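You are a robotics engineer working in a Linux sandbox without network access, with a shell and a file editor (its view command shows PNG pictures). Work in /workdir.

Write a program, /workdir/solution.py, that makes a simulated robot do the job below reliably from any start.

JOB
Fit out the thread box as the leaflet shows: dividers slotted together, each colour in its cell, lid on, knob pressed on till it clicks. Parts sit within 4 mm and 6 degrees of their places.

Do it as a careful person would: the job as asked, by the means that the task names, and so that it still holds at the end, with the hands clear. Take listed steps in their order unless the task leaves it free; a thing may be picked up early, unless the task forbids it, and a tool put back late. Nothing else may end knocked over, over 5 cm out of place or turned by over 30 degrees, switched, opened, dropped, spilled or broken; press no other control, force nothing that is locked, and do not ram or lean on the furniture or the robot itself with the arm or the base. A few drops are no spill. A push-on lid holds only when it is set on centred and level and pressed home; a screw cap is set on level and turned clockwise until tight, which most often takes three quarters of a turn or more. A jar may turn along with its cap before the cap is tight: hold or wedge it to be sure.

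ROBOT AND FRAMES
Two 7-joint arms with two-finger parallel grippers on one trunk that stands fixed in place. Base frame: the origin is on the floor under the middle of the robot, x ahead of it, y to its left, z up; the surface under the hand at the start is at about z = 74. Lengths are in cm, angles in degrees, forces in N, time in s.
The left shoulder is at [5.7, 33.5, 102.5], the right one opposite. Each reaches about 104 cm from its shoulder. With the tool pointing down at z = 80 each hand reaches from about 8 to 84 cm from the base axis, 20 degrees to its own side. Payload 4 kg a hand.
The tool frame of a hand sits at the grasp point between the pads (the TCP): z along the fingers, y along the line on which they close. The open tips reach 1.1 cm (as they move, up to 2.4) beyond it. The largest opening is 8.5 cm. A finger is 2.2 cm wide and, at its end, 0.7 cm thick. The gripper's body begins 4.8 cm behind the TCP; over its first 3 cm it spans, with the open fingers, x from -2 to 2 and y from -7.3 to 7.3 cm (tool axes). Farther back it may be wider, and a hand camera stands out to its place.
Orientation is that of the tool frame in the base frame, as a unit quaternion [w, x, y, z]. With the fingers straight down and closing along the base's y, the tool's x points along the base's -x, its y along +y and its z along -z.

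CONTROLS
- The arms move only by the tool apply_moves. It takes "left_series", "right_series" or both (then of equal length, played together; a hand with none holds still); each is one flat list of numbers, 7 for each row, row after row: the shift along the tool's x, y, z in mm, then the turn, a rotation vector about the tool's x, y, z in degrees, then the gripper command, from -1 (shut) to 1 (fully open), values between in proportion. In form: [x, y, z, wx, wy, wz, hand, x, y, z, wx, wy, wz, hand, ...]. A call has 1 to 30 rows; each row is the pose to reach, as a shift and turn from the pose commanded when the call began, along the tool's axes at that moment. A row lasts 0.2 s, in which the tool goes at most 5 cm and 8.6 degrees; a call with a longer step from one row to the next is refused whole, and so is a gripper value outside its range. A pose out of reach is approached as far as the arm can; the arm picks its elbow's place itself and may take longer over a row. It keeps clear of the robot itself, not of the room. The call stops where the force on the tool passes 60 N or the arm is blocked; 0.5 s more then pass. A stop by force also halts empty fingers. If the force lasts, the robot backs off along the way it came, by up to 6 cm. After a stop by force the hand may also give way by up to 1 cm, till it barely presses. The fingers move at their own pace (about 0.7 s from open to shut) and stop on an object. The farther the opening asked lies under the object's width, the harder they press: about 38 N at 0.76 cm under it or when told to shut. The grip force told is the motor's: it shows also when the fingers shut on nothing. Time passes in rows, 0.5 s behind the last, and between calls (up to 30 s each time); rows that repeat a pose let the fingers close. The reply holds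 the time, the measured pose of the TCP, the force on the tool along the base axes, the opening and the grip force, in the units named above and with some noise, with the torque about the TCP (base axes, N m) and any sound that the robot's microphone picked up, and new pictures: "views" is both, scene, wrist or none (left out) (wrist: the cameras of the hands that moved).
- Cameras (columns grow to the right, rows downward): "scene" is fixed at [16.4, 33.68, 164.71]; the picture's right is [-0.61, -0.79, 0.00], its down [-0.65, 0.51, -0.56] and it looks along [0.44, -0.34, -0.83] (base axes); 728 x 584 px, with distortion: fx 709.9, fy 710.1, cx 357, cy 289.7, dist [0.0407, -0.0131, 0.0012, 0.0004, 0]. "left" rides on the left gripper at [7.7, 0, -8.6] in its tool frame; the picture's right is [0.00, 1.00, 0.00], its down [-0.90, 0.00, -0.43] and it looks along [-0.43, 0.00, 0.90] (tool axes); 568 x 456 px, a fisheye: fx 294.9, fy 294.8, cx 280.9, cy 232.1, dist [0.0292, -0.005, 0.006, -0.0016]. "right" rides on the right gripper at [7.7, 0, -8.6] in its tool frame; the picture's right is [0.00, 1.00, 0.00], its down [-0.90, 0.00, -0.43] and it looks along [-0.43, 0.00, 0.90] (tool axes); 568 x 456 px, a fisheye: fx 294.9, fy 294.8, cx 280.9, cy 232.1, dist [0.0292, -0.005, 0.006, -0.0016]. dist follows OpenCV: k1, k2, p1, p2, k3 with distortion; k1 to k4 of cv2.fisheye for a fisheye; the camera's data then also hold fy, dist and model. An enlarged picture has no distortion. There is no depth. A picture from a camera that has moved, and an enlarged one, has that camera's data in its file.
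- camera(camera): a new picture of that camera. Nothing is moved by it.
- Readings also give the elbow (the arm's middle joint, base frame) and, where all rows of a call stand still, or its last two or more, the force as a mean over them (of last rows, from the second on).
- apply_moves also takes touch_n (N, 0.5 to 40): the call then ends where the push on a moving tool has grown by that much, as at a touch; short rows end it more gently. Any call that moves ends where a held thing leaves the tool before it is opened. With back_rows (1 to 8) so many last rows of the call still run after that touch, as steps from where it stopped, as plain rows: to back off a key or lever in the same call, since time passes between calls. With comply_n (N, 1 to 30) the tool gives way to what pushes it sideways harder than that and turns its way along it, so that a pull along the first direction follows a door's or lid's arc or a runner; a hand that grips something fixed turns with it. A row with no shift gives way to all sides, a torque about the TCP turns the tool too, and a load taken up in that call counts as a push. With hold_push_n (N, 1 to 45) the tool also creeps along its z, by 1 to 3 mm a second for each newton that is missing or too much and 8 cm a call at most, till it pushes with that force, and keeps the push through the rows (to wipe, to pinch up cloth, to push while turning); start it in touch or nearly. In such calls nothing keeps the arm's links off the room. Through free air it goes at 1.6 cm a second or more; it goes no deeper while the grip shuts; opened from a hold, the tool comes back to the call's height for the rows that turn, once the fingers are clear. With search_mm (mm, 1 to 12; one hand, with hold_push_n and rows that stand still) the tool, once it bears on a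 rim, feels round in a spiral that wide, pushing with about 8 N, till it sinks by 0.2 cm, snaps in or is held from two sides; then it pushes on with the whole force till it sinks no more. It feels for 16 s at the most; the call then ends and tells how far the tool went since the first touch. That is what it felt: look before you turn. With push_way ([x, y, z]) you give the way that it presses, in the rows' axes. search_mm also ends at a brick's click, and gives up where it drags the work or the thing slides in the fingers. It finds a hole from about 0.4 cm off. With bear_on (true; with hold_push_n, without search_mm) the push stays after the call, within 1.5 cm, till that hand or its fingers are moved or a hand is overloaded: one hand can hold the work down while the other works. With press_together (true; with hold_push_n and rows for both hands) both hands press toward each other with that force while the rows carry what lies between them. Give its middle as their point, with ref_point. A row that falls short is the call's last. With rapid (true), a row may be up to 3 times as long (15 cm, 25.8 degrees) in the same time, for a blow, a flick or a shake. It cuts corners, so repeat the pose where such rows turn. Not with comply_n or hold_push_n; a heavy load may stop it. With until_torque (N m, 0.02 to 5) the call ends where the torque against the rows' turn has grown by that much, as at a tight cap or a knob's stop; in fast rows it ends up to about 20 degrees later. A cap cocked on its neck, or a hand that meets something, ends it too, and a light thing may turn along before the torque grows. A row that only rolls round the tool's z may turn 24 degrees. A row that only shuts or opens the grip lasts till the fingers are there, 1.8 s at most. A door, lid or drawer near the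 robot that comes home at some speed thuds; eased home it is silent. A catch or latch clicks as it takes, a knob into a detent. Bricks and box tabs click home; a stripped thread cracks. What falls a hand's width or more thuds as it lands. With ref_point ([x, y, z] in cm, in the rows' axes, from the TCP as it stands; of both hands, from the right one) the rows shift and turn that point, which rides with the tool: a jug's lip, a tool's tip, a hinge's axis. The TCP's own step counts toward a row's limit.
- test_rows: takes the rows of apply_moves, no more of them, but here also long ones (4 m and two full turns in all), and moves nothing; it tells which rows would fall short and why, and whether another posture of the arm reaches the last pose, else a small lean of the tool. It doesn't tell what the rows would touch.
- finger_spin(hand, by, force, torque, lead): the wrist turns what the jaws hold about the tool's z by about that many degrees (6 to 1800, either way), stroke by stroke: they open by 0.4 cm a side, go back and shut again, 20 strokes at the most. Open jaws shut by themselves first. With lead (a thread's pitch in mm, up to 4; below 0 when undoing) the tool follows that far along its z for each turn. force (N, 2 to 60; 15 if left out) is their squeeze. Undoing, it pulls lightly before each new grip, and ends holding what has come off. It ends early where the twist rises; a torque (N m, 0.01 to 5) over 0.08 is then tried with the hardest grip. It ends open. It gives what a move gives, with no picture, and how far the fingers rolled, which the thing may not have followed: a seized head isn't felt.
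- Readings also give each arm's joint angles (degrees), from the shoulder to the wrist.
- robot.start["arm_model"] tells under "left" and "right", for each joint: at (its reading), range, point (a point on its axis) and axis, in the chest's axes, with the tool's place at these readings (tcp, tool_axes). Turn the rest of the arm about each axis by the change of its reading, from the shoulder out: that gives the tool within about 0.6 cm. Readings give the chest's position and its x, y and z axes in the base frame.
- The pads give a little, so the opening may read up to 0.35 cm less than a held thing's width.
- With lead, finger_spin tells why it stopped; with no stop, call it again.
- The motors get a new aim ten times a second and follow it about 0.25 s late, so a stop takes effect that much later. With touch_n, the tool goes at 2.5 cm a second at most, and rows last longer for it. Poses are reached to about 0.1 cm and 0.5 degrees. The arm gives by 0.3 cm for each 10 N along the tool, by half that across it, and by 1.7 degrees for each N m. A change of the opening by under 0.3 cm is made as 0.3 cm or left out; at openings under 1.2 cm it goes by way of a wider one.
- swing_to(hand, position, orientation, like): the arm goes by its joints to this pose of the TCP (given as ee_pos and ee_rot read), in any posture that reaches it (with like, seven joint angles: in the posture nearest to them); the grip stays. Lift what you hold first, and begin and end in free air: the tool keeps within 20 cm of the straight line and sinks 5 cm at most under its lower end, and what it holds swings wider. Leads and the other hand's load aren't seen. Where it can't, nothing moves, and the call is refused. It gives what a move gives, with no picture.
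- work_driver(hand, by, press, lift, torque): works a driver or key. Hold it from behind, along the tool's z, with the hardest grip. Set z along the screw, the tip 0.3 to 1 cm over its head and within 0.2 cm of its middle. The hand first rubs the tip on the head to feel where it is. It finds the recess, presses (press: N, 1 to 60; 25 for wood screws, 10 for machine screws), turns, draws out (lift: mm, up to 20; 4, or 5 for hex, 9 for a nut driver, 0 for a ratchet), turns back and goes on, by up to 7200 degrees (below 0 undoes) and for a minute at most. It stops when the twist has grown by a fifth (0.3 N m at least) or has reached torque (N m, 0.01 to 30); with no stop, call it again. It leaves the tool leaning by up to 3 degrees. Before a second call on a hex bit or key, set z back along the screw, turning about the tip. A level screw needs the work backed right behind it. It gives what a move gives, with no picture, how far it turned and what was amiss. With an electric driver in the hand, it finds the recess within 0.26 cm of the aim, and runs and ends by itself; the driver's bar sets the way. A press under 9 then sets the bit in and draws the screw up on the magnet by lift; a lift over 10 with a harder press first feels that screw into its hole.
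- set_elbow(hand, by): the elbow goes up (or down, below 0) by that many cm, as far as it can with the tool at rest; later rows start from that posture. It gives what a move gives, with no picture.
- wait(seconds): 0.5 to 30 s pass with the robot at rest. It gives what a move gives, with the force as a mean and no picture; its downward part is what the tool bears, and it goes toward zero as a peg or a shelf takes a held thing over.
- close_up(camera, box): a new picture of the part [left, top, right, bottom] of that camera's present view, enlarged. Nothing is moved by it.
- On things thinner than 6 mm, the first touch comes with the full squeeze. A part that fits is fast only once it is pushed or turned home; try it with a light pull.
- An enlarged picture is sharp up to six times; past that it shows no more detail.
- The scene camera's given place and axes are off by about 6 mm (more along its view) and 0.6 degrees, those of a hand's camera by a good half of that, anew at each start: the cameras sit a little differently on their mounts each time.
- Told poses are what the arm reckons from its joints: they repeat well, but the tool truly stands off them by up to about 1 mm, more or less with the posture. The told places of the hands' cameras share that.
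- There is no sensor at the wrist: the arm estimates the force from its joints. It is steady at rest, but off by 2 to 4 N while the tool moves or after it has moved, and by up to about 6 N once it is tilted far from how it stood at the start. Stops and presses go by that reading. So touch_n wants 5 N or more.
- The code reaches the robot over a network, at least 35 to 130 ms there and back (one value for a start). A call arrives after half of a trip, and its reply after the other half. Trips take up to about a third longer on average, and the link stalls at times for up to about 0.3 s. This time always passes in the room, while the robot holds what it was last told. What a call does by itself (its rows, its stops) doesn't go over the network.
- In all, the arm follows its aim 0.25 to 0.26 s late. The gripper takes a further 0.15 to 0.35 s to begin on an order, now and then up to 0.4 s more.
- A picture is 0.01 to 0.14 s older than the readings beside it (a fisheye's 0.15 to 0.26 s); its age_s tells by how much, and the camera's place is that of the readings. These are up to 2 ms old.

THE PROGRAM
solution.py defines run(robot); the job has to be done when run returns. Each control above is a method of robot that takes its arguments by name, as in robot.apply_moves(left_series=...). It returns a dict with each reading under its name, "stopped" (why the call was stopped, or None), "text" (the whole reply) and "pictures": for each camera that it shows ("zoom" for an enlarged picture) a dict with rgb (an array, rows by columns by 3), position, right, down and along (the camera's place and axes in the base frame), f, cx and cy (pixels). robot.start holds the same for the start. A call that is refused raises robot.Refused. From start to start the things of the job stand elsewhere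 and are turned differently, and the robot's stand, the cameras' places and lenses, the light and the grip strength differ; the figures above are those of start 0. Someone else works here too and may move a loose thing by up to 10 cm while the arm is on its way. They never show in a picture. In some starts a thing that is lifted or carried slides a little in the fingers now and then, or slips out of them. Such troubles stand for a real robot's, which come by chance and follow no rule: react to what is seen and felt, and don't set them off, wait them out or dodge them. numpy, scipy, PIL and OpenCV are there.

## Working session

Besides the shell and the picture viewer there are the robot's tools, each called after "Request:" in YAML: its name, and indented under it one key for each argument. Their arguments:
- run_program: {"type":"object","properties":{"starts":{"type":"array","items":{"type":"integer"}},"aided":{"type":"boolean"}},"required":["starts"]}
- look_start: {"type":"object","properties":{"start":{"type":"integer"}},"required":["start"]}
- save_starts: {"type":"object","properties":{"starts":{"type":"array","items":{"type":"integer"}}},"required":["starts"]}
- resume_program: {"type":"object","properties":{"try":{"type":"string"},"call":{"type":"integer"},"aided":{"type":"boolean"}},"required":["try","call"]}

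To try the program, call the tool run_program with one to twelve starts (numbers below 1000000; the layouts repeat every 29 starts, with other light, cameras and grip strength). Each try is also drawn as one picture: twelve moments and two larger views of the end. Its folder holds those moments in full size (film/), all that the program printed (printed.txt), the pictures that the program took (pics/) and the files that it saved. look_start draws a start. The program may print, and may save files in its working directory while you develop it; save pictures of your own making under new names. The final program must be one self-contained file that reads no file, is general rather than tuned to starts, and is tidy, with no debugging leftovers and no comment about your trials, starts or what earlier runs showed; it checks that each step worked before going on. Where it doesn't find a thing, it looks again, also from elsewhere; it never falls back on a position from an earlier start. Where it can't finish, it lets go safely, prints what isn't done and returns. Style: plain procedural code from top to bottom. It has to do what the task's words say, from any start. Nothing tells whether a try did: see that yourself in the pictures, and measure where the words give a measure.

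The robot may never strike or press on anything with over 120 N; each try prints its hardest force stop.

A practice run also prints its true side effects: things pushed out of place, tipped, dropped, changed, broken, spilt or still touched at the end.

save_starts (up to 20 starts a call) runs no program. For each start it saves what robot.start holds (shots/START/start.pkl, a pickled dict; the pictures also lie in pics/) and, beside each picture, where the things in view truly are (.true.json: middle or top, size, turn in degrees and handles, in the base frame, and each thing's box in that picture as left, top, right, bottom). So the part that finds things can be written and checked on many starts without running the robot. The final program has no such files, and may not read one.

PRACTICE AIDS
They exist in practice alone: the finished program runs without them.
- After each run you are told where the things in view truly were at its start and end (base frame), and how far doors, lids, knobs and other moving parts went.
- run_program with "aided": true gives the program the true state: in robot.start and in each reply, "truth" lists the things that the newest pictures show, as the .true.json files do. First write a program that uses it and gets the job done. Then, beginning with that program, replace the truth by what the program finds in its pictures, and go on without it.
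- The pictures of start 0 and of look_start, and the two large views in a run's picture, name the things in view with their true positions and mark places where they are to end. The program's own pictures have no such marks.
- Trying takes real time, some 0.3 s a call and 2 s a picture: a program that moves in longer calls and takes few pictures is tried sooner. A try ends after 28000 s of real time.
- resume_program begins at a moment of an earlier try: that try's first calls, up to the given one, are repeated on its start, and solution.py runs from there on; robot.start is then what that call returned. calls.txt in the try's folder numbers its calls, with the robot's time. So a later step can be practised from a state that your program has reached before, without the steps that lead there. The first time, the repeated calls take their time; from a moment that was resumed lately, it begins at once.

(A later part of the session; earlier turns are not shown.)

```bash
cd /workdir; cat src/d_vision.py src/e_find.py
```

```text
# ---------------------------------------------------------------- pictures

def edge_field(rgb):
    """Per pixel, a complex number: twice the direction across the edge there, and how clear that is (0 to 1)."""
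    logs = np.log(cv2.GaussianBlur(rgb, (0, 0), 0.8) + 15)
    slope = ((cv2.Sobel(logs, -1, 1, 0) + 1j * cv2.Sobel(logs, -1, 0, 1)) ** 2).sum(-1) / 64
    return slope / (abs(slope) + cv2.GaussianBlur(abs(slope), (0, 0), 2.5) + 0.035 ** 2)


def lens_of(data):
    return dict(focal=np.array([data["f"], data.get("fy", data["f"])]), middle=np.array([data["cx"], data["cy"]]),
                bend=data.get("dist"), size=np.array(data["rgb"].shape[1::-1]))


def picture_from(data, hand):
    """A hand camera's picture, with the camera's pose and what the hands hid when it was taken."""
    rgb = data["rgb"].astype(np.float32)
    told = frame(carry(tool(hand), LENS[:3, 3]), np.stack([data["right"], data["down"], data["along"]], 1))
    hands = placed(finger_solids(gap(hand)), tool(hand)) + placed(hand_solids(gap(OTHER[hand])), tool(OTHER[hand]))
    return dict(lens_of(data), hand=hand, told=told, camera=told @ state["mount"][hand], hands=hands, rgb=rgb, field=edge_field(rgb))


def eye_of(picture):
    return picture["camera"][:3, 3]


def project(picture, points):
    points = carry(inverse(picture["camera"]), points)
    off = np.linalg.norm(points[..., :2], axis=-1, keepdims=True) + 1e-9
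    angle = np.minimum(np.arctan2(off, points[..., 2:]), 1.3)
    bent = np.tan(angle) if picture["bend"] is None else angle * np.polyval([*picture["bend"][::-1], 1], angle ** 2)
    return points[..., :2] * bent / off * picture["focal"] + picture["middle"]


def sample(image, pixels):
    spots = pixels.astype(np.float32).reshape(len(pixels), -1, 2)
    values = cv2.remap(image, spots, None, cv2.INTER_LINEAR, borderMode=cv2.BORDER_REPLICATE)
    return values.reshape(pixels.shape[:-1] + image.shape[2:])


def in_view(picture, points):
    pixels = project(picture, points)
    ahead = unit(points - eye_of(picture)) @ picture["camera"][:3, 2] > 0.52
    return ahead & (pixels > 4).all(-1) & (pixels < picture["size"] - 5).all(-1)


def seen(picture, points, solids=()):
    """Which points the picture shows, given the hands in front of it and these solids."""
    shown = in_view(picture, points)
    for blockers, margin in ((picture["hands"], 0.2), (solids, -0.04)):
        if len(blockers) and shown.any():
            shown[shown] = ~hidden(blockers, eye_of(picture), points[shown], margin)
    return shown


def seen_edges(picture, thing, others):
    edges = edges_of(thing, eye_of(picture))
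    near = [other for other in others if other is not thing and np.linalg.norm(place(other) - place(thing)) < 22]
    return edges[seen(picture, edges[:, :3], solids_of([thing] + near))]


def across(picture, edges):
    """Pixel places of edge samples, and the unit normals of the edges there."""
    pixels = project(picture, edges[..., :3])
    along = unit(project(picture, edges[..., :3] + 0.02 * edges[..., 3:]) - pixels)
    return pixels, np.stack([-along[..., 1], along[..., 0]], -1)


def agreement(picture, pixels, normals):
    """How clearly the picture shows edges with these normals at these pixels (-1 to 1)."""
    column, row = np.moveaxis(np.clip(np.rint(pixels), 0, picture["size"] - 1).astype(int), -1, 0)
    return (picture["field"][row, column] * (normals[..., 0] - 1j * normals[..., 1]) ** 2).real


def best_shift(picture, pixels, normals, reach):
    """The shift of all these edge samples together, by up to reach pixels, that suits the picture best."""
    steps = np.arange(-round(reach), round(reach) + 1)
    shifts = grid(steps, steps)
    merit = agreement(picture, pixels + shifts[:, None], normals).mean(1)
    return shifts[np.argmax(merit * (1 - 0.15 * (shifts ** 2).sum(1) / (reach + 1) ** 2))]


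def nearest_edges(picture, pixels, normals, reach):
    """For each sample: the offset along its normal to the likeliest edge, and how clear that edge is (0 to 1)."""
    offsets = np.arange(-reach - 1.5, reach + 1.6, 0.5)
    spots = pixels[:, None] + offsets[:, None] * normals[:, None]
    along = np.stack([normals[:, 1], -normals[:, 0]], -1)[:, None]
    colours = sum(sample(picture["rgb"], spots + k * along) for k in (-1.5, -0.5, 0.5, 1.5)) / 4
    slope = np.linalg.norm(colours[:, 3:] + colours[:, 2:-1] - colours[:, 1:-2] - colours[:, :-3], axis=-1) / 2
    offsets = offsets[:-3] + 0.75
    contrast = slope / (colours.mean((1, 2))[:, None] + 40)
    peak = (slope[:, 1:-1] >= slope[:, :-2]) & (slope[:, 1:-1] > slope[:, 2:])
    merit = peak * np.sqrt(contrast[:, 1:-1]) * np.exp(-(offsets[1:-1] / reach) ** 2)
    rows, best = np.arange(len(pixels)), merit.argmax(1) + 1
    before, at, after = slope[rows, best - 1], slope[rows, best], slope[rows, best + 1]
    fine = np.clip(0.25 * (after - before) / (2 * at - before - after + 1e-6), -0.25, 0.25)
    clear = contrast[rows, best] ** 2
    return offsets[best] + fine, peak.any(1) * clear / (clear + 0.06 ** 2)


# ---------------------------------------------------------------- fitting things to pictures
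# A thing is a dict: its kind, its pose, and how far that pose may be off ("play": three shifts and
# three turns, along the base's axes or along the thing's "axes").

def place(thing):
    return thing["pose"][:3, 3]


def edge_equations(picture, thing, others, search):
    """Edge points of a thing, how each moves across its edge per cm (pixels), its offset (pixels) and its weight."""
    edges = seen_edges(picture, thing, others)
    if len(edges) < 12:
        return None
    points, (pixels, normals) = edges[:, :3], across(picture, edges)
    scale = picture["focal"][0] / np.linalg.norm(points.mean(0) - eye_of(picture))
    shift = best_shift(picture, pixels, normals, search * scale) if search else np.zeros(2)
    offsets, weights = nearest_edges(picture, pixels + shift, normals, round(np.clip(0.14 * scale, 2, 4)))
    weights *= 0.2 + np.clip(agreement(picture, pixels + shift + offsets[:, None] * normals, normals), 0, 1)
    slopes = np.stack([((project(picture, points + 0.01 * axis) - pixels) * normals).sum(1) / 0.01 for axis in (X, Y, Z)], 1)
    return points, slopes, offsets + normals @ shift, weights


def levers(points, slopes, origin, axes):
    return np.hstack([slopes @ axes, np.radians(np.cross(points - origin, slopes)) @ axes])


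def fit(things, pictures, others=(), searches=(0.5, 0, 0), free=()):
    """Adjust the things' poses, and the cameras of the hands named as free, till edges and pictures agree."""
    first, cameras = [thing["pose"] for thing in things], [picture["camera"] for picture in pictures]
    play = np.concatenate([thing["play"] for thing in things] + [MOUNT_PLAY * (1 if hand in free else 1e-5) for hand in SIDE])
    total, column = np.zeros((len(things) + 2, 6)), dict(zip(SIDE, (-2, -1)))
    for search in searches:
        rows, offsets, weights = [], [], []
        for picture, (i, thing) in itertools.product(pictures, enumerate(things)):
            found = edge_equations(picture, thing, [*things, *others], search)
            if found:
                camera, row = picture["camera"], np.zeros((len(found[0]), *total.shape))
                row[:, i] = levers(*found[:2], place(thing), thing.get("axes", np.eye(3)))
                row[:, column[picture["hand"]]] = -levers(*found[:2], camera[:3, 3], camera[:3, :3])
                rows.append(row.reshape(len(row), -1) * play)
                offsets.append(found[2])
                weights.append(found[3])
        if not rows:
            return
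        rows, offsets, weights = np.vstack(rows), np.concatenate(offsets), np.concatenate(weights)
        step = np.zeros(len(play))
        for width in (8, 3, 1.5, 1) if search else (1.5, 1, 0.7):
            weighed = rows.T * (0.5 * weights / (1 + ((offsets - rows @ step) / width) ** 2))
            step = np.linalg.solve(weighed @ rows + np.eye(len(play)), weighed @ offsets - total.ravel() / play)
        total += (step * play).reshape(-1, 6)
        for thing, pose, change in zip(things, first, total):
            axes = thing.get("axes", np.eye(3))
            thing["pose"] = frame(pose[:3, 3] + axes @ change[:3], turn(axes @ change[3:]) @ pose[:3, :3])
        for picture, camera in zip(pictures, cameras):
            picture["camera"] = nudged(camera, total[column[picture["hand"]]])


def evidence(thing, pictures, others=()):
    """How well the pictures show the thing's edges where they should be: about 0 for nothing, 0.5 for a clear sight."""
    marks = [agreement(picture, *across(picture, seen_edges(picture, thing, others))) for picture in pictures]
    marks = np.concatenate(marks)
    return marks.sum() / (len(marks) + 20)


def best_fit(thing, pictures, others, searches, free=()):
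    """A fitted copy of the thing; a divider is also tried shifted along its length, where little else would draw it."""
    trials = [dict(thing, pose=thing["pose"] @ frame(along * X)) for along in (0, -1.3, 1.3, -2.6, 2.6)]
    trials = trials if thing["kind"] == "divider" else trials[:1]
    for trial in trials:
        fit([trial], pictures, others, searches, free)
    return max(trials, key=lambda trial: evidence(trial, pictures, others) + 0.02 * (trial is trials[0]))


def plane_field(pictures, low, high, z, step):
    """The edges that the pictures agree on in a level plane, as in edge_field; rows run along y, columns along x."""
    xs, ys = (np.arange(a + 1.5 * step, b, 4 * step) for a, b in zip(low, high))
    points = grid(ys, xs, [z])[:, [1, 0, 2]]
    total, count = 0, 0.6
    for picture in pictures:
        steep = np.clip(unit(eye_of(picture) - points)[:, 2] - 0.5, 0, 0.4) / 0.4
        layers = np.column_stack([project(picture, points), steep * seen(picture, points)])
        layers = cv2.resize(layers.reshape(len(ys), len(xs), 3).astype(np.float32), None, fx=4, fy=4)
        total = total + layers[..., 2] * edge_field(sample(picture["rgb"], layers[..., :2]))
        count = count + layers[..., 2]
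    return total / count


def scan(pictures, low, high, z, outline, yaws, step=0.15, blur=1.0):
    """Where a flat outline shows in a level plane: a list of (x, y, yaw), the best first."""
    field = plane_field(pictures, low, high, z, step)
    layers = [cv2.GaussianBlur(part.astype(np.float32), (0, 0), blur) for part in (field.real, field.imag)]
    half = int(np.linalg.norm(outline[:, :2], axis=1).max() / step) + 2
    merits = []
    for yaw in yaws:
        R = turn(Z * yaw)
        (column, row, _), along = np.rint(R @ outline[:, :3].T / step).astype(int) + half, R @ outline[:, 3:].T
        kernel = np.zeros((2 * half + 1,) * 2, np.complex64)
        np.add.at(kernel, (row, column), -(along[0] + 1j * along[1]) ** 2 / len(outline))
        merits.append(sum(cv2.filter2D(layer, -1, np.ascontiguousarray(part), borderType=cv2.BORDER_CONSTANT)
                          for layer, part in zip(layers, (kernel.real, kernel.imag))))
    merit, which = np.max(merits, 0), np.argmax(merits, 0)
    rows, columns = np.nonzero((merit == cv2.dilate(merit, np.ones((round(2 / step),) * 2))) & (merit > 0.07))
    peaks = sorted(zip(-merit[rows, columns], rows, columns))
    return [(low[0] + column * step, low[1] + row * step, yaws[which[row, column]]) for _, row, column in peaks]


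# ---------------------------------------------------------------- telling things by their colour
# A tint is (log red/green, log blue/green, log brightness), taken relative to the wood of the box's floor.

THREAD = {"red": (0.89, 0.17, -0.6), "orange": (0.45, -0.51, -0.3), "yellow": (0.05, -0.92, -0.2),
          "green": (-0.88, -0.31, -0.6), "blue": (-0.71, 0.84, -0.5), "purple": (0.32, 1.07, -0.5),
          "pink": (0.35, 0.5, 0.0), "white": (-0.12, 0.21, 0.2), "black": (-0.16, 0.34, -1.1)}
TINT = {"box": (0.2, -0.3), "lid": (-0.4, 0.46), "knob": (0.22, -0.22), "divider": (-0.1, 0.2)}


def tints(picture, points):
    logs = np.log(sample(picture["rgb"], project(picture, points)) + 4)
    return logs @ [[1, 0, 1 / 3], [-1, -1, 1 / 3], [0, 1, 1 / 3]] - state["wood"][picture["hand"]]


def patch_tint(picture, thing, points, normals, others):
    """The tint of a patch of the thing's surface, as far as it faces the camera; NaN where it doesn't show."""
    points, normals = carry(thing["pose"], points), normals @ thing["pose"][:3, :3].T
    facing = np.sum(unit(eye_of(picture) - points) * normals, 1)
    points = points[(facing > 0.35) & (facing + normals[:, 2] > 0.4 + 0.9 * (normals[:, 2].max() > 0.5))]
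    if len(points):
        points = points[seen(picture, points, solids_of([thing] + [other for other in others if other is not thing]))]
    return np.median(tints(picture, points), 0) if len(points) > 2 else np.full(3, np.nan)


def round_patch(ends, sides):
    """Points and normals on a round thing: rings on its ends as (radius, z), and bands round it as (radius, z)."""
    rings = [(circle(radius, z, 16), Z * np.sign(z)) for radius, z in ends] + [(circle(radius, z, 24), None) for radius, z in sides]
    normals = [np.cross(ring[:, 3:], Z) if normal is None else np.tile(normal, (len(ring), 1)) for ring, normal in rings]
    return np.vstack([ring[:, :3] for ring, _ in rings]), np.vstack(normals)


def tint_of(thing, pictures, others):
    """A thing's tint over all pictures; a reel's brightness is counted against its own wooden rim."""
    if thing["kind"] == "reel":
        patches = [round_patch([(0.8, 2.9), (0.8, -2.9)], [(1.6, z) for z in (-1.5, -0.5, 0.5, 1.5)]),
                   round_patch([(1.58, 2.9), (1.58, -2.9)], [(1.75, 2.73), (1.75, -2.73)])]
    elif thing["kind"] == "knob":
        patches = [round_patch([(0.8, 1.03), (0.95, -0.12), (0.45, -1.1)], [(1.14, 0.3), (1.14, 0.6)])]
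    elif thing["kind"] == "divider":
        faces = grid([-7, -6, -5, -4, -1, 0, 1, 4, 5, 6, 7], [0.2, -0.2], [-0.3, 0.3])
        patches = [(faces, np.sign(faces * Y))]
    else:
        band = oblong(7.9, 7.9, 4.5) if thing["kind"] == "box" else oblong(8.3, 8.3, 6.45)
        patches = [(band[:, :3], np.cross(Z, band[:, 3:]) if thing["kind"] == "box" else np.tile(Z, (len(band), 1)))]
    found = np.array([[patch_tint(picture, thing, *patch, others) for patch in patches] for picture in pictures])
    found = found[:, 0] - found[:, -1] * [0, 0, 1]
    found = found[np.isfinite(found).all(1)]
    return np.median(found, 0) if len(found) else np.full(3, 9.0)


def tint_misfit(name, tint):
    if name in THREAD:
        return np.linalg.norm((tint - THREAD[name]) * [1, 1, 0.35])
    return (3.5 if "divider" in name else 2) * np.linalg.norm(tint[:2] - TINT[kind_of(name)])


def learn_wood(pictures):
    """Take the box's floor as the reference for each camera's colours."""
    box = state["things"]["box"]
    floor = grid(range(-6, 7, 2), range(-6, 7, 2), [2])
    for hand in SIDE:
        found = np.array([patch_tint(picture, box, floor, np.tile(Z, (len(floor), 1)), []) for picture in pictures if picture["hand"] == hand])
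        if np.isfinite(found).any():
            state["wood"][hand] = state["wood"][hand] + np.nanmedian(found, 0)


def label_marks(pictures, box):
    """For each good view of the box's front: how clearly a dark blue plate ends on both sides where the label would."""
    marks = []
    for picture in pictures:
        patches = [grid(side * np.array(xs), [-9.5], [0.7, 1, 1.3]) for side in (1, -1) for xs in ((2.5, 2.8, 3.1), (3.9, 4.2, 4.5))]
        normals = np.tile(-Y, (9, 1))
        found = np.array([patch_tint(picture, box, patch, normals, state["things"].values()) for patch in patches])
        if np.isfinite(found).all():
            marks.append(((found[0::2] - found[1::2]) @ [-1, 1, -0.5]).min())
    return marks


def map_ground(pictures):
    """The height of the ground on a centimetre grid: the green table, or else a board. The wall is where the green ends."""
    xs, ys = (np.arange(a, b) for a, b in zip(*AREA))
    points, votes = grid(xs, ys, [TABLE + BOARD / 2]), 0
    for picture in pictures:
        shown = seen(picture, points, solids_of(state["things"].values()))
        votes = votes + shown * np.where(tints(picture, points)[:, 0] < -0.25, 1, -0.7)
    table = cv2.erode((votes > 0).reshape(len(xs), len(ys)).astype(np.uint8), np.ones((3, 3)))
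    state["ground"] = TABLE + BOARD * (1.0 - table)
    state["wall"] = min(ys[np.argmax(table[6:36].mean(0) > 0.4)] - 1.5, NEAREST_WALL)


def ground_at(points):
    row, column = np.clip(np.rint(points[:, :2] - AREA[0]), 0, np.array(state["ground"].shape) - 1).astype(int).T
    return state["ground"][row, column]


# ---------------------------------------------------------------- finding things

RESTING = np.array([0.5, 0.5, 0.02, 0.1, 0.1, 3])        # play of a thing that rests on a known floor
UPRIGHT = np.array([0.8, 0.8, 0.5, 1.6, 1.6, 3])         # of one that stands at some height
LOOSE = np.array([0.8, 0.8, 0.5, 8, 8, 8])               # of one that may lie anyhow
AREA = (28, -68), (92, 62)
GROUNDS = [TABLE, TABLE + BOARD]
TOPS = {"box": (2, 5.6), "lid": (6.45,)}                 # what things may rest on: the box's floor, its walls, the lid's window
DIVIDERS = ["first lower divider", "second lower divider", "first upper divider", "second upper divider"]
NAMES = ["box", "lid", *THREAD, *DIVIDERS, "knob"]
CLEAR = {"box": 0.24, "lid": 0.3, "reel": 0.24, "divider": 0.22, "knob": 0.18}     # least evidence for a thing
RESTS = {"box": {0: 0}, "lid": {}, "reel": {0: 2.9, 90: 1.75, 180: 2.9},          # tilt at rest: height over the floor
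         "knob": {0: 1.1, 60: 1.1, 90: 1.2, 180: 1.05}, "divider": {0: 1.8, 180: 1.8}}


def kind_of(name):
    return "reel" if name in THREAD else name.split()[-1]


def tipped(yaw, tilt):
    return turn(Z * yaw) @ turn(Y * tilt)


def tilt_of(thing):
    return angle_between(thing["pose"][:3, 2], Z)


def heights(thing):
    return carry(thing["pose"], SHAPES[thing["kind"]]["edges"][:, :3])[:, 2]


def stands(thing):
    tilt = tilt_of(thing)
    return tilt < 8 or (tilt > 172 and thing["kind"] != "knob")


def upward(thing):
    """The way by which fingers come to a thing: from straight above, or along a flat thing's axis that is nearest to that."""
    axes = thing["pose"][:3, :3]
    column = abs(axes[2]).argmax()
    return Z if thing["kind"] in ("reel", "knob") else axes[:, column] * np.sign(axes[2, column])


def lies_flat(thing):
    return thing["kind"] == "divider" and abs(thing["pose"][2, 1]) > abs(thing["pose"][2, 2])


def ready(thing):
    """Whether a thing lies so that one grip can bring it to its place."""
    return stands(thing) if thing["kind"] in ("reel", "knob") else not lies_flat(thing)


def floors_at(point, margin=0.0):
    """The heights at which things may rest within a margin round this point."""
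    near = [thing for name, thing in state["things"].items()
            if name in TOPS and abs(carry(inverse(thing["pose"]), point)[:2]).max() < 9.5 + margin]
    return GROUNDS + [place(thing)[2] + top for thing in near for top in TOPS[thing["kind"]]]


def card_votes(pictures, points):
    """For rows of points: near 1 where all pictures show card that is no known thing, near -1 where they show something else."""
    total, count = 0, 0.5
    known = [(pose, half + 0.25, is_drum) for pose, half, is_drum in solids_of(state["things"].values())]
    for picture in pictures:
        tint, shown = tints(picture, points), in_view(picture, points)
        card = shown & (np.linalg.norm(tint[..., :2] - TINT["divider"], axis=-1) < 0.15)
        shown[card] = seen(picture, points[card], known)
        total, count = total + shown * (2 * card - 1), count + shown
    return total / count


def card_poses(pictures, low, high, step=0.6):
    """Rough poses of a divider that lies or leans anyhow: where a plate of its size, and no larger, looks like card."""
    xs, ys = (np.arange(a - 10, b + 10, step) for a, b in zip(low, high))
    votes = np.full((len(xs), len(ys), 30), -1.0)
    for level in range(14):
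        votes[..., 8 + level] = card_votes(pictures, grid(xs, ys, [TABLE + step * level]).reshape(len(xs), -1, 3))
    middles, poses = np.argwhere(votes[16:-16, 16:-16] > 0) + (16, 16, 0), []
    plate = grid(np.linspace(-7, 7, 8), [0], (-1.2, 0, 1.2))
    ring = np.vstack([grid(np.linspace(-6, 6, 5), [0], (-2.8, 2.8)), grid((-8.8, 8.8), [0], (-1, 0, 1))])
    turns = [tipped(yaw, slope) @ turn(X * roll) for yaw, slope, roll in grid(range(0, 180, 8), (-16, 0, 16), range(-60, 91, 30))]
    merits = np.zeros((len(turns), len(middles)), np.float32)
    for (i, R), (spots, weight) in itertools.product(enumerate(turns), ((plate, 1), (ring, -0.7))):
        merits[i] += weight * votes[tuple((middles[:, None] + np.rint(spots @ R.T / step).astype(int)).T)].mean(0)
    for _ in range(3 if len(middles) else 0):
        near = np.linalg.norm(middles - middles[merits.max(0).argmax()], axis=1) * step < 6
        for i in np.argsort(-merits[:, near].max(1))[:5]:
            middle = (xs[0], ys[0], TABLE - 8 * step) + step * middles[near][merits[i, near].argmax()]
            poses += [frame(middle, turns[i] @ turn(X * flip)) for flip in (0, 180)]
        merits[:, near] = -9
    return poses


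def guesses(kind, lying, pictures, low, high, floor):
    """Rough poses in which a thing of this kind may stand, or lie, on a floor of that height within the bounds."""
    def peaks(z, outline, yaws, number, **options):
        found = scan(pictures, low, high, floor + z, outline, yaws, **options)
        solids = bulk_of(state["things"].values())
        return [peak for peak in found[:80] if not solids or distance_to(solids, np.array([[*peak[:2], floor + z - 0.3]]))[0] > 0.6][:number]

    if kind in ("box", "lid"):
        z, inner, outer = (5.6, 7.9, 8.3) if kind == "box" else (6.4, 7.6, 9)
        rim = np.vstack([oblong(inner, inner, 0, 0.3), oblong(outer, outer, 0, 0.3)])
        return [frame((x, y, floor), tipped(yaw + quarter, 0)) for x, y, yaw in peaks(z, rim, range(0, 90, 2), 2, step=0.25)
                for quarter in ((0, 90) if kind == "box" else (0,))]
    if kind == "divider":
        beyond = line((8.2, 0.2, 0), (10.5, 0.2, 0), 0.15)[:, [0, 1, 2, 4, 3, 5]]      # crosswise: the strip must end
        strip = np.vstack([oblong(7.8, 0.2, 0, 0.15), mirrored(np.vstack([beyond, line((7.8, 0, 0), (7.8, 0.2, 0), 0.04)]), X, Y)])
        return [frame((x, y, floor + 3.6), turn(Z * yaw) @ turn(X * lean)) @ frame(-1.8 * Z, turn(Y * flip))
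                for x, y, yaw in peaks(3.6, strip, np.arange(0, 180, 1.5), 14)
                for flip in (0, 180) for lean in ((-18, 18) if lying else (0,))]
    if kind == "reel" and lying:
        return [frame((x, y, floor + z), tipped(yaw, tilt))
                for x, y, yaw in peaks(2, oblong(2.7, 1.7, 0, 0.2), range(0, 180, 10), 8, step=0.2, blur=1.3)
                for z, tilt in ((1.75, 90), (3.2, 45), (3.2, 135))]
    if kind == "reel":
        end = np.vstack([circle(1.42, 0, 48), circle(1.75, 0, 24)])
        return [frame((x, y, floor + 2.9)) for x, y, _ in peaks(5.8, end, [0], 11, step=0.12)]
    attitudes = [(0, 0)] + lying * ([(0, 180)] + [(yaw, tilt) for yaw in range(0, 360, 45) for tilt in (60, 90)])
    return [frame((x, y, floor + 1.1), tipped(*attitude))
            for x, y, _ in peaks(1.4, circle(1.22, 0, 40), [0], 3 if lying else 6, step=0.12) for attitude in attitudes]


def settle(thing):
    """Where a thing nearly rests on one of the floors, put it exactly so and narrow its play."""
    tilt, axis, small = tilt_of(thing), thing["pose"][:3, 2], thing["kind"] == "knob"
    for (rest, height), floor in itertools.product(RESTS[thing["kind"]].items(), floors_at(place(thing))):
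        if abs(tilt - rest) < (14 if small else 5) and (-0.9 if floor == TABLE else -0.3) < place(thing)[2] - height - floor < 0.3:
            upright = turn(unit(np.cross(Z, axis)) * (rest - tilt)) @ thing["pose"][:3, :3]
            thing.update(pose=frame((*place(thing)[:2], floor + height), upright), play=RESTING)
            return


def candidates(kind, lying, pictures, low, high, floors, hints):
    """Things of this kind that the pictures show besides the known ones."""
    known = list(state["things"].values())
    poses = [pose for floor in floors for pose in guesses(kind, lying, pictures, low, high, floor)]
    for pose in poses + list(hints) + (card_poses(pictures, low, high) if kind == "divider" and lying else []):
        thing = dict(kind=kind, pose=pose, play=UPRIGHT if kind == "lid" else LOOSE if lying else RESTING)
        fit([thing], pictures, known, searches=(1, 0.5, 0.3, 0, 0) if lying else (0.6, 0.3, 0))
        settle(thing)
        fit([thing], pictures, known, searches=(0,))
        thing["evidence"] = evidence(thing, pictures, known)
        if thing["evidence"] > CLEAR[kind] + 0.06 * (kind == "divider" and lying) and heights(thing).min() > TABLE - 0.3:
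            yield thing


def overlap(thing, others):
    """Whether the thing's core lies in one of the others."""
    cores = {"reel": np.outer((-1.5, 0, 1.5), Z), "divider": np.outer((-6, 0, 6), X), "knob": [0.3 * Z]}
    core = carry(thing["pose"], cores.get(thing["kind"], [(8.1, 0, 4)]))
    return bool(others) and distance_to(bulk_of(others), core).min() < (0.4 if stands(thing) else 0.1)


def misfit(name, thing, pictures):
    """How badly a found thing suits the name, by its colour and by which way up a divider stands."""
    if "tint" not in thing:
        thing["tint"] = tint_of(thing, pictures, state["things"].values())
    wrong_way_up = "divider" in name and ready(thing) and (tilt_of(thing) < 90) != ("lower" in name)
    return tint_misfit(name, thing["tint"]) + wrong_way_up


def search(names, pictures, low, high, floors, rounds=([False], [True]), hints=()):
    """Look for the named things that are not known yet and note those that are found; each round says whether they lie."""
    things = state["things"]
    for kind, attitudes in itertools.product(dict.fromkeys(map(kind_of, names)), rounds):
        wanted, found = [name for name in names if name not in things and kind_of(name) == kind], []
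        pool = [thing for lying in attitudes if wanted and not (lying and kind in TOPS)
                for thing in candidates(kind, lying, pictures, low, high, floors[:1] if kind == "box" else floors, hints)]
        for thing in sorted(pool, key=lambda thing: -thing["evidence"]):
            if not overlap(thing, found + list(things.values())) and min(misfit(name, thing, pictures) for name in wanted) < 0.5:
                found.append(thing)
        if not found:
            continue
        costs = np.array([[min(misfit(name, thing, pictures), 1) - 2 * thing["evidence"] for thing in found] for name in wanted])
        for row, column in zip(*linear_sum_assignment(costs)):
            if misfit(wanted[row], found[column], pictures) < 0.5:
                things[wanted[row]] = found[column]


def calibrate(pictures):
    """Learn from the box, the lid and the reels how the cameras sit on their mounts and how they show colours."""
    things = state["things"]
    boxes = [dict(kind="box", pose=pose, play=RESTING) for pose in guesses("box", False, pictures, *AREA, TABLE)[::2]]
    if boxes:
        fit([min(boxes, key=lambda box: misfit("box", box, pictures) > 0.6)], pictures, searches=(0.9, 0.5, 0.3, 0), free=SIDE)
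    search(["box"], pictures, *AREA, GROUNDS)
    if "box" not in things:
        return
    learn_wood(pictures)
    search(["lid", *THREAD], pictures, *AREA, GROUNDS)
    for name in THREAD.keys() & things.keys():
        things[name]["play"] = UPRIGHT if stands(things[name]) else LOOSE
    for _ in range(2):
        fit(list(things.values()), pictures, searches=(0.4, 0.2, 0, 0), free=SIDE)
        for thing in things.values():
            settle(thing)
    state["mount"].update({picture["hand"]: inverse(picture["told"]) @ picture["camera"] for picture in pictures})
```

```bash
cd /workdir; cat src/f_plan.py src/g_look.py
```

```text
# ---------------------------------------------------------------- where things belong, and how to take them there

ORDER = [*DIVIDERS, *THREAD, "lid", "knob"]
WIDTH = {"divider": 0.4, "reel": 3.5, "lid": 0.5, "knob": 2.4}       # where the fingers hold it
SPINS = range(0, 360, 15)
ENTRY = 4.3                                                          # so far over its place a load is clear of the box
MEETING = (48, 3, 91)                                                # where one hand passes a divider to the other


def places_of(name):
    """The poses that count as a thing's place: in the box, seen with its label in front, or on the lid."""
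    if name == "knob":
        return [state["things"]["lid"]["pose"] @ frame(7.6 * Z, turn(Z * spin)) for spin in SPINS]
    if name == "lid":
        poses = [frame(2 * Z, turn(Z * spin)) for spin in range(0, 360, 90)]
    elif name in THREAD:
        row, column = divmod(list(THREAD).index(name), 3)
        poses = [frame((5.4 * (column - 1), 5.4 * (1 - row), 4.9), tipped(spin, flip)) for spin in SPINS for flip in (0, 180)]
    else:
        side = 2.7 if "first" in name else -2.7
        poses = [frame((0, side, 3.8), tipped(spin, 0)) if "lower" in name else frame((side, 0, 3.8), tipped(spin + 90, 180))
                 for spin in (0, 180)]
    return [state["things"]["box"]["pose"] @ pose for pose in poses]


def nearest_pose(poses, to):
    return max(poses, key=lambda pose: np.sum(pose[:3, :3] * to[:3, :3]))


def in_place(name):
    thing = state["things"][name]
    off = inverse(nearest_pose(places_of(name), thing["pose"])) @ thing["pose"]
    askew = angle_between(off[:3, 2], Z) if thing["kind"] in ("reel", "knob") else np.linalg.norm(turn_vector(off[:3, :3]))
    if name == "lid":      # its skirt can only be down if it is round the walls
        return np.linalg.norm(off[:2, 3]) < 1 and abs(off[2, 3]) < 0.34 and askew < 5 and tilt_of(thing) < 2
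    return np.linalg.norm(off[:3, 3]) < 0.34 and askew < 5


def spare_places(thing, tilts):
    """Poses with these tilts on free parts of the table, where a thing can be set down to be gripped anew."""
    spots = grid(range(38, 60, 2), range(-44, 45, 2), [TABLE])
    others = bulk_of(other for other in state["things"].values() if other is not thing)
    level = np.all([ground_at(spots + rim) == TABLE for rim in circle(2.5, 0, 8)[:, :3]], 0)
    merit = np.minimum(distance_to(others, spots + 2 * Z), 13) - 0.15 * np.linalg.norm(spots - place(thing), axis=1) - 99 * ~level
    poses = []
    for _ in range(3):
        spot = spots[merit.argmax()]
        merit[np.linalg.norm(spots - spot, axis=1) < 9] = -999
        poses += [frame(spot + RESTS[thing["kind"]][abs(tilt)] * Z, tipped(spin, tilt)) for spin in range(0, 360, 30) for tilt in tilts]
    return [pose for pose in poses if (ground_at(carry(pose, SHAPES[thing["kind"]]["edges"][:, :3])) == TABLE).all()] or poses


def meeting_places(name, hand):
    """Poses in the air in which this hand offers a divider's top edge to the other one."""
    return [frame(MEETING, turn(Z * yaw) @ turn(X * 45 * SIDE[hand]) @ tipped(spin, 180 * ("upper" in name)))
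            for yaw in (-20, 0, 20) for spin in (0, 180)]


def next_places(name, hand, aside):
    """Lists of poses to bring a thing to next, the best first: its place, a quarter turn nearer upright, or just into the open."""
    thing = state["things"][name]
    if ready(thing):
        return [spare_places(thing, [180 * (tilt_of(thing) > 90)]) if aside else places_of(name)]
    if thing["kind"] == "divider":
        return [meeting_places(name, hand)]
    if thing["kind"] == "reel":
        return [spare_places(thing, (0, 180)), spare_places(thing, (90, -90))]
    if tilt_of(thing) > 125:
        return [[shifted(pose, 0.25 * Z) for pose in spare_places(thing, (90, -90))], spare_places(thing, (180,))]
    return [spare_places(thing, (0,)), spare_places(thing, (60, -60))]


def grip_at(tips, R, width):
    return frame(tips - R[:, 2] * tip_reach(width), R)


def face_grips(pose):
    """A divider by the middle of its top edge; a hand that has to lean tips it over its bottom edge as it shuts."""
    for end, pitch, roll in itertools.product((0, 180), range(-45, 50, 5), range(-24, 25, 4)):
        foot = pose @ frame(R=tipped(end, 180 * (pose[2, 2] < 0))) @ frame(-1.8 * Z)
        leaning = foot @ frame(R=turn(X * roll))
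        grip = leaning @ grip_at(3.6 * Z + 1.6 * aim(0, pitch)[:, 2], aim(0, pitch), 0.4)
        yield grip, leaning @ inverse(foot) @ pose, 2 + 0.07 * abs(roll), (roll / 10) ** 2 + (pitch / 35) ** 2


def edge_grips(pose):
    """A divider that lies flat by its long edges, near one end."""
    for end, along, pitch, roll in itertools.product((0, 180), (-7.4, -6.4, -5.3, 5.3, 6.4, 7.4), (-10, 0, 10), range(-21, 22, 7)):
        level = pose @ frame(R=turn(X * -90 * np.sign(pose[2, 1])) @ turn(Z * end) @ turn(X * roll))
        grip = level @ grip_at((along, 0, -0.031 * abs(roll)), aim(0, pitch), 3.6)
        yield grip, shifted(pose, 0.25 * Z), 4.4, (pitch / 7) ** 2 + (roll / 10) ** 2 + abs(along) - 5.3 + 0.5 * (along > 0)


def lid_grips(pose):
    """By its peg, with the fingers' lowest corner on the collar."""
    for yaw, pitch in itertools.product(SPINS, range(-25, 26, 5)):
        R = aim(yaw, pitch)
        tips = (6.45 + 0.6 * np.sin(np.radians(abs(pitch)))) * Z + 0.5 * np.sign(pitch) * R[:, 0]
        yield pose @ grip_at(tips, R, 0.5), pose, 1.5, (pitch / 8) ** 2


def round_grips(thing):
    """Across the axis of a reel or the knob: from any side when it stands, else from either end."""
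    pose, upright = thing["pose"], min(tilt_of(thing), 180 - tilt_of(thing)) < 8
    axis = pose[:3, 2] * (-1 if thing["kind"] == "reel" and pose[2, 2] < 0 else 1)
    if thing["kind"] == "knob":
        choices = [(along, depth, aside, 4 * (0.55 - depth) + abs(aside))
                   for along, depth in ((0.45, 0.55), (0.45, 0.35), (0.15, 0.25)) for aside in (-0.3, 0, 0.3)]
    elif upright:
        choices = [(1.9, 0.8, 0, 0), (2.3, 0.7, 0, 0.6), (2.5, 0.5, 0, 2)]
    else:
        choices = [(along, 0.7, 0, 0) for along in (-1.4, 0, 1.4)]
    yaws = SPINS if upright else heading(axis) + np.array([0, 180])
    for yaw, pitch, (along, depth, aside, cost) in itertools.product(yaws, (-45, -30, -15, 0, 15, 30, 45, 60), choices):
        R = aim(yaw, pitch)
        grip = grip_at(place(thing) + along * axis + R @ (aside, 0, depth), R, WIDTH[thing["kind"]])
        square = unit(np.cross(R[:, 1], pose[:3, 2]))
        gripped = frame(place(thing), np.stack([square, np.cross(pose[:3, 2], square), pose[:3, 2]], 1))
        yield grip, gripped, WIDTH[thing["kind"]] + 1.5, cost + (pitch / 35) ** 2


def hand_line(T):
    return carry(T, np.outer((0, -10, -20, -30), Z))


def reach_cost(hand, T, alone=False):
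    """The arm's strain at T and a little above it; inf where it can't get, or comes near the wall or the other hand."""
    apart = np.linalg.norm(hand_line(T)[:, None] - hand_line(tool(OTHER[hand])), axis=-1).min()
    if (apart < 16 and not alone) or carry(T, hand_points(8.5))[:, 1].min() < state["wall"] + 1.5:
        return np.inf
    camera_low = max(-0.5 - T[2, 0], 0)
    return max(posture(hand, T)[1], posture(hand, shifted(T, ENTRY * Z))[1]) + 30 * camera_low ** 2


def room_cost(T, openings, obstacles, highest_ground):
    """Grows as the hand comes near the obstacles; inf where it would touch them or the ground."""
    local = np.vstack([hand_points(round(opening, 1)) for opening in openings])
    points, allowance = carry(T, local), 0.05 * np.maximum(-local[:, 2], 0)
    low = points[:, 2] < max(TABLE + 13, T[2, 3])
    points, allowance = points[low], allowance[low]
    near = [solid for solid in obstacles if np.linalg.norm(solid[0][:3, 3] - T[:3, 3]) < 15 + solid[1].max()]
    room = (distance_to(near, points) - allowance).min() if near else 9
    floor = (points[:, 2] - np.minimum(ground_at(points), highest_ground) - allowance).min()
    return (0.6 / room) ** 2 + 0.15 / floor if room > 0.1 and floor > 0.1 else np.inf


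def pose_costs(hand, thing, width):
    """A function that tells how hard a tool pose is for this hand, with the thing between fingers that open so far."""
    obstacles, known = bulk_of(other for other in state["things"].values() if other is not thing), {}
    highest_ground = heights(thing).min() if lies_flat(thing) else np.inf

    def cost(T, opening=width + 0.9):
        key = (np.rint(T[:3] * 20 + 0.123).astype(int).tobytes(), opening)
        if key not in known:
            known[key] = reach_cost(hand, T) if T[2, 2] < -0.4 else np.inf
            if np.isfinite(known[key]):
                known[key] += room_cost(T, (width, opening), obstacles, highest_ground)
                known[key] += sum(3 for bad in state["shunned"] if np.allclose(T, bad, atol=[0.3, 0.3, 0.3, 2]))
        return known[key]
    return cost


def best_goal(cost, hold, goals, start):
    """The cost of the easiest of the goal poses for a thing held like this by a tool now at start, and that pose."""
    ends = [goal @ inverse(hold) for goal in goals]
    costs = [cost(end) + 0.2 * np.linalg.norm(end[:3, 0] - start[:3, 0]) for end in ends]
    return min(costs), goals[np.argmin(costs)]


def grips_of(thing):
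    """The thing's width between the fingers, and grips: the tool's pose, the thing's once it is gripped, the opening, a cost."""
    if lies_flat(thing):
        return 3.55, edge_grips(thing["pose"])
    kind, pose = thing["kind"], thing["pose"]
    return WIDTH[kind], face_grips(pose) if kind == "divider" else lid_grips(pose) if kind == "lid" else round_grips(thing)


def plan_carry(hand, thing, goals):
    """The easiest way for this hand to take the thing and set it down in one of the goal poses; its cost is inf if there is none."""
    width, grips = grips_of(thing)
    cost, best = pose_costs(hand, thing, width), dict(cost=np.inf)
    grips = [(extra + cost(grip, opening), grip, pose, opening) for grip, pose, opening, extra in grips]
    for first, grip, pose, opening in sorted(grips, key=lambda option: option[0]):
        if first >= best["cost"]:
            break
        hold = inverse(grip) @ pose
        total = first + best_goal(cost, hold, goals, grip)[0]
        if total < best["cost"]:
            best = dict(cost=total, grip=inverse(thing["pose"]) @ grip, hold=hold, opening=opening)
    return dict(best, hand=hand, thing=thing, width=width, goals=goals)


def viewpoint(hand, eye, target, alone=False):
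    """The easiest tool pose with the camera at eye and the target well in its picture, or None."""
    poses = [frame(eye - R @ LENS[:3, 3], R) for R in (aim(*angles) for angles in grid(SPINS, range(-30, 46, 15)))]
    askance = [angle_between(carry(inverse(T @ LENS), target), (0, -0.1, 1)) for T in poses]
    costs = [reach_cost(hand, T, alone) + (angle / 15) ** 2 if angle < 35 else np.inf for T, angle in zip(poses, askance)]
    return poses[np.argmin(costs)] if min(costs) < 12 else None


# ---------------------------------------------------------------- getting about and looking

VIEWS = [((60, 12, 108), -80, 0), ((42, 10, 106), 0, 25), ((64, 8, 108), -20, 25),       # the left camera's place, yaw and pitch
         ((70, 32, 108), 0, 25), ((46, 38, 108), 0, 25), ((58, 32, 108), 75, 15)]
ROUND_VIEWS = [(-19, 0, 25), (-5, 18, 25), (13, 10, 25), (13, -10, 25), (-5, -18, 25)]      # a camera's places round a spot
VIEW_SHIFTS = [(0, 0, 0), (-3, 4, -4), (3, -3, -3)]


def is_held(thing):
    return bool(state["load"]) and state["load"]["thing"] is thing


def aloft(hand, T):
    """T, shifted till the hand and its load pass over everything and keep off the wall."""
    points, load = hand_points(round(state["opening"][hand], 1)), state["load"]
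    if load and load["hand"] == hand:
        points = np.vstack([points, carry(load["hold"], SHAPES[load["thing"]["kind"]]["edges"][:, :3])])
    tops = [heights(thing).max() for thing in state["things"].values() if not is_held(thing)]
    bounds = (-np.inf, state["wall"] + 1.5, max([TABLE + 7.2, *tops]) + 1.4)
    return shifted(T, np.maximum(bounds - carry(T, points).min(0), 0))


def forget(name):
    state["last_seen"][name] = place(state["things"].pop(name))


def holds(hand, width):
    return 0.45 * width < gap(hand) < width + 0.3 and state["reply"][hand + "_grasp_force"] > 3


def expect_free(stopped):
    load = state["load"]
    if load and ("left the tool" in (state["reply"].get("stopped") or "") or not holds(load["hand"], load["width"])):
        state["load"] = None
        forget(load["name"])
        raise Setback(f"the {load['name']} slipped out of the fingers")
    if stopped:
        raise Setback(stopped)


def rise(hand):
    clear = aloft(hand, tool(hand))
    if clear[2, 3] > tool(hand)[2, 3] + 0.3:
        expect_free(move(hand, clear, step=1.5))


def travel(hand, goal):
    """Rise clear of everything and go to the pose goal, or to just above it in a posture that suits the way down."""
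    rise(hand)
    high = aloft(hand, goal)
    if np.allclose(high, tool(hand), atol=[0.02, 0.02, 0.02, 0.3]) and high[2, 3] < goal[2, 3] + 0.1:
        return
    down = [shifted(high, -depth * Z) for depth in np.linspace(0, high[2, 3] - goal[2, 3], 4)]
    for _ in range(5):
        way = [aloft(hand, T) for T in way_to(hand, high, 4.0)] + [high]
        count = steer_elbow(hand, way + down)
        part = way[:min(count if count > len(way) else max(count - 2, 0), 30)]
        expect_free(part and send(hand, part))
        if count == len(way + down) and len(part) == len(way):
            return
    like = posture(hand, high)[0]
    if like is None:
        raise Setback(f"the {hand} arm can't get where it should")
    expect_free(move(hand, shifted(tool(hand), 6 * Z)))
    expect_free(swing(hand, shifted(high, 6 * Z), like))
    expect_free(move(hand, high))


def open_wide(hand):
    rise(hand)
    if state["opening"][hand] < 8.5:
        set_opening(hand, 8.5)


def parking(hand):
    return frame((44, 31 * SIDE[hand], 102), aim(0))


def park():
    for hand in sorted(SIDE, key=lambda hand: tool(hand)[2, 3]):
        travel(hand, parking(hand))


def photo(hand, target=None, span=15):
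    """A picture by the hand's camera; with a target, an enlarged one that spans so far round that."""
    lens = dict(state["lens"][hand], camera=tool(hand) @ LENS)
    if target is not None:
        half = span * lens["focal"] / np.linalg.norm(target - eye_of(lens))
        corners = np.clip(project(lens, target) + [-half, half], 0, lens["size"] - 1).astype(int)
        if np.ptp(corners, axis=0).min() > 60:
            return picture_from(call("close_up", camera=hand, box=corners.ravel().tolist())["pictures"]["zoom"], hand)
    return picture_from(call("camera", camera=hand)["pictures"][hand], hand)


def watch_box(hand):
    """Take the idle hand out of the way, to where its camera sees the box and what is held over it from the side."""
    box = place(state["things"]["box"])
    pose = viewpoint(hand, box + (-20, 29 * SIDE[hand], 30), box + 8 * Z, alone=True)
    open_wide(hand)
    travel(hand, parking(hand) if pose is None else pose)


def look_from(eyes, target):
    """Pictures of the target from those of the eyes that the hand on its side can reach."""
    hand, pictures = near_hand(np.mean([target, *eyes], 0)), []
    watch_box(OTHER[hand])
    open_wide(hand)
    for eye in eyes:
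        pose = viewpoint(hand, eye, target) if eye[0] < 82 else None
        if pose is not None:
            travel(hand, pose)
            pictures.append(photo(hand))
    return pictures


def near_hand(point):
    return "left" if point[1] > place(state["things"]["box"])[1] else "right"


def survey(shift):
    """Pictures of the whole table, by the hands that are free."""
    pictures = []
    park()
    for hand, side in SIDE.items():
        if not (state["load"] and state["load"]["hand"] == hand):
            open_wide(hand)
            for eye, yaw, pitch in VIEWS:
                R = aim(side * yaw, pitch)
                travel(hand, frame(np.add(eye, shift) * (1, side, 1) - R @ LENS[:3, 3], R))
                pictures.append(photo(hand))
            travel(hand, parking(hand))
    return pictures


def contents():
    """The things in and on the box."""
    into_box = inverse(state["things"]["box"]["pose"])
    return {name: thing for name, thing in state["things"].items()
            if name != "box" and not is_held(thing) and abs(carry(into_box, place(thing))[:2]).max() < 8}


def base_name():
    """What shows where the box is: the box itself, or its lid once that covers it."""
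    return "lid" if "lid" in state["done"] else "box"


def move_box(pose):
    """Note a new pose of the base; the box and all that it holds go along."""
    change = pose @ inverse(state["things"][base_name()]["pose"])
    for thing in [state["things"]["box"], *contents().values()]:
        thing["pose"] = change @ thing["pose"]


def refit(name, pictures, play=None, free=()):
    """Bring what is known of a thing's pose up to date; False if the pictures don't show it there."""
    thing = state["things"][name]
    others = [other for other in state["things"].values() if other is not thing]
    trial = best_fit(dict(thing, play=thing["play"] if play is None else play), pictures, others, (0.7, 0.25, 0, 0), free)
    if evidence(trial, pictures, others) < 0.8 * CLEAR[thing["kind"]]:
        return False
    settle(trial)
    if name == base_name():
        move_box(trial["pose"])
    thing.update(trial)
    return True


def confirm(name, pictures):
    """See where a thing has ended: in its place, if the pictures bear that out about as well as any pose near it."""
    thing, others = state["things"][name], [other for key, other in state["things"].items() if key != name]
    there = dict(thing, pose=nearest_pose(places_of(name), thing["pose"]), play=RESTING / 4)
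    fit([there], pictures, others, (0.2, 0, 0))
    found = refit(name, pictures, UPRIGHT)
    if evidence(there, pictures, others) < max(0.8 * CLEAR[thing["kind"]], found * evidence(thing, pictures, others) - 0.06):
        return found
    thing.update(there, play=RESTING)
    return True


def find_box_again(pictures):
    """Look for a box that has been shifted."""
    things, base = state["things"], base_name()
    state["things"] = {}
    search([base], pictures, *AREA, [TABLE + 2 * (base == "lid")])
    found, state["things"] = state["things"].get(base), things
    if not found:
        raise Setback("the box is not to be seen")
    move_box(nearest_pose([found["pose"] @ frame(R=turn(Z * spin)) for spin in range(0, 360, 90)], things[base]["pose"]))


def first_look(pictures):
    things = state["things"]
    calibrate(pictures)
    if "box" not in things:
        raise Setback("the box is not to be seen")
    search(NAMES, pictures, *AREA, GROUNDS)
    map_ground(pictures)
    for pair in (DIVIDERS[:2], DIVIDERS[2:]):
        if all(name in things for name in pair):
            things.update(zip(pair, sorted((things[name] for name in pair), key=lambda thing: place(thing)[0])))


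def recheck(names, pictures):
    """Forget those of these things that the pictures don't show, and take up again the steps that have come undone."""
    for name in names:
        if not (confirm if name in state["done"] else refit)(name, pictures):
            forget(name)
        if name in state["done"] and not (name in state["things"] and in_place(name)):
            state["done"].remove(name)


def look_round(spot, shift=(0, 0, 0)):
    """Pictures of the table round a spot, from all sides."""
    middle = np.append(spot[:2], TABLE + 2)
    return look_from([np.minimum(middle + eye + shift, (80, np.inf, np.inf)) for eye in ROUND_VIEWS], middle)


def take_stock(shift):
    """Survey the table: check the things that are known and look for the others, first where they were last."""
    things, pictures, base = state["things"], survey(shift), base_name()
    if "box" not in things:
        return first_look(pictures)
    if not refit(base, pictures):
        find_box_again(pictures)
    if state["load"]:
        return
    recheck([name for name in ORDER if name in things and (name not in state["done"] or (name in THREAD and base == "box"))], pictures)
    for name, spot in state["last_seen"].items():
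        near = name not in things and look_round(spot, shift)
        if near:
            search([name], near, spot[:2] - 14, spot[:2] + 14, floors_at(spot, 14), [[False, True]])
    for middle in [place(things[name]) for name in TOPS if name in things]:
        search(NAMES, pictures, middle[:2] - 12, middle[:2] + 12, floors_at(middle)[2:])
    search(NAMES, pictures, *AREA, GROUNDS)


def find_front():
    """Turn the box's frame so that its front is the side with the label."""
    box = state["things"]["box"]
    options = [dict(box, pose=box["pose"] @ frame(R=turn(Z * half))) for half in (0, 180)]
    pictures = []
    for aside in (0, 8, -8):
        for option in options:
            eye, label = carry(option["pose"], [(aside, -25, 24), (0, -9.5, 1)])
            pictures += look_from([eye], label) if eye[0] < 82 else []
        front, back = (max(label_marks(pictures, option), default=0.45) for option in options)
        if abs(front - back) > 0.3:
            box["pose"], state["front_known"] = options[int(back > front)]["pose"], True
            return
    raise Setback("the box's label is not to be seen")


def inspect(name):
    """Make out how a small or tumbled thing lies, from close by on several sides."""
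    things = state["things"]
    pose, middle = things[name]["pose"], place(things[name])
    eyes = [middle + turn(Z * bearing) @ (8, 0, 21) for bearing in (60, 180, 300)]
    pictures = look_from(eyes, middle) if kind_of(name) in ("reel", "knob") else look_round(middle)
    if len(pictures) > 1:
        del things[name]
        floors = [floor for floor in floors_at(middle, 3) if -0.5 < middle[2] - floor < 4]
        search([name], pictures, middle[:2] - 5, middle[:2] + 5, floors, [[True]], [pose])
    if name not in things:
        raise Setback(f"the {name} is no longer where it was")
```

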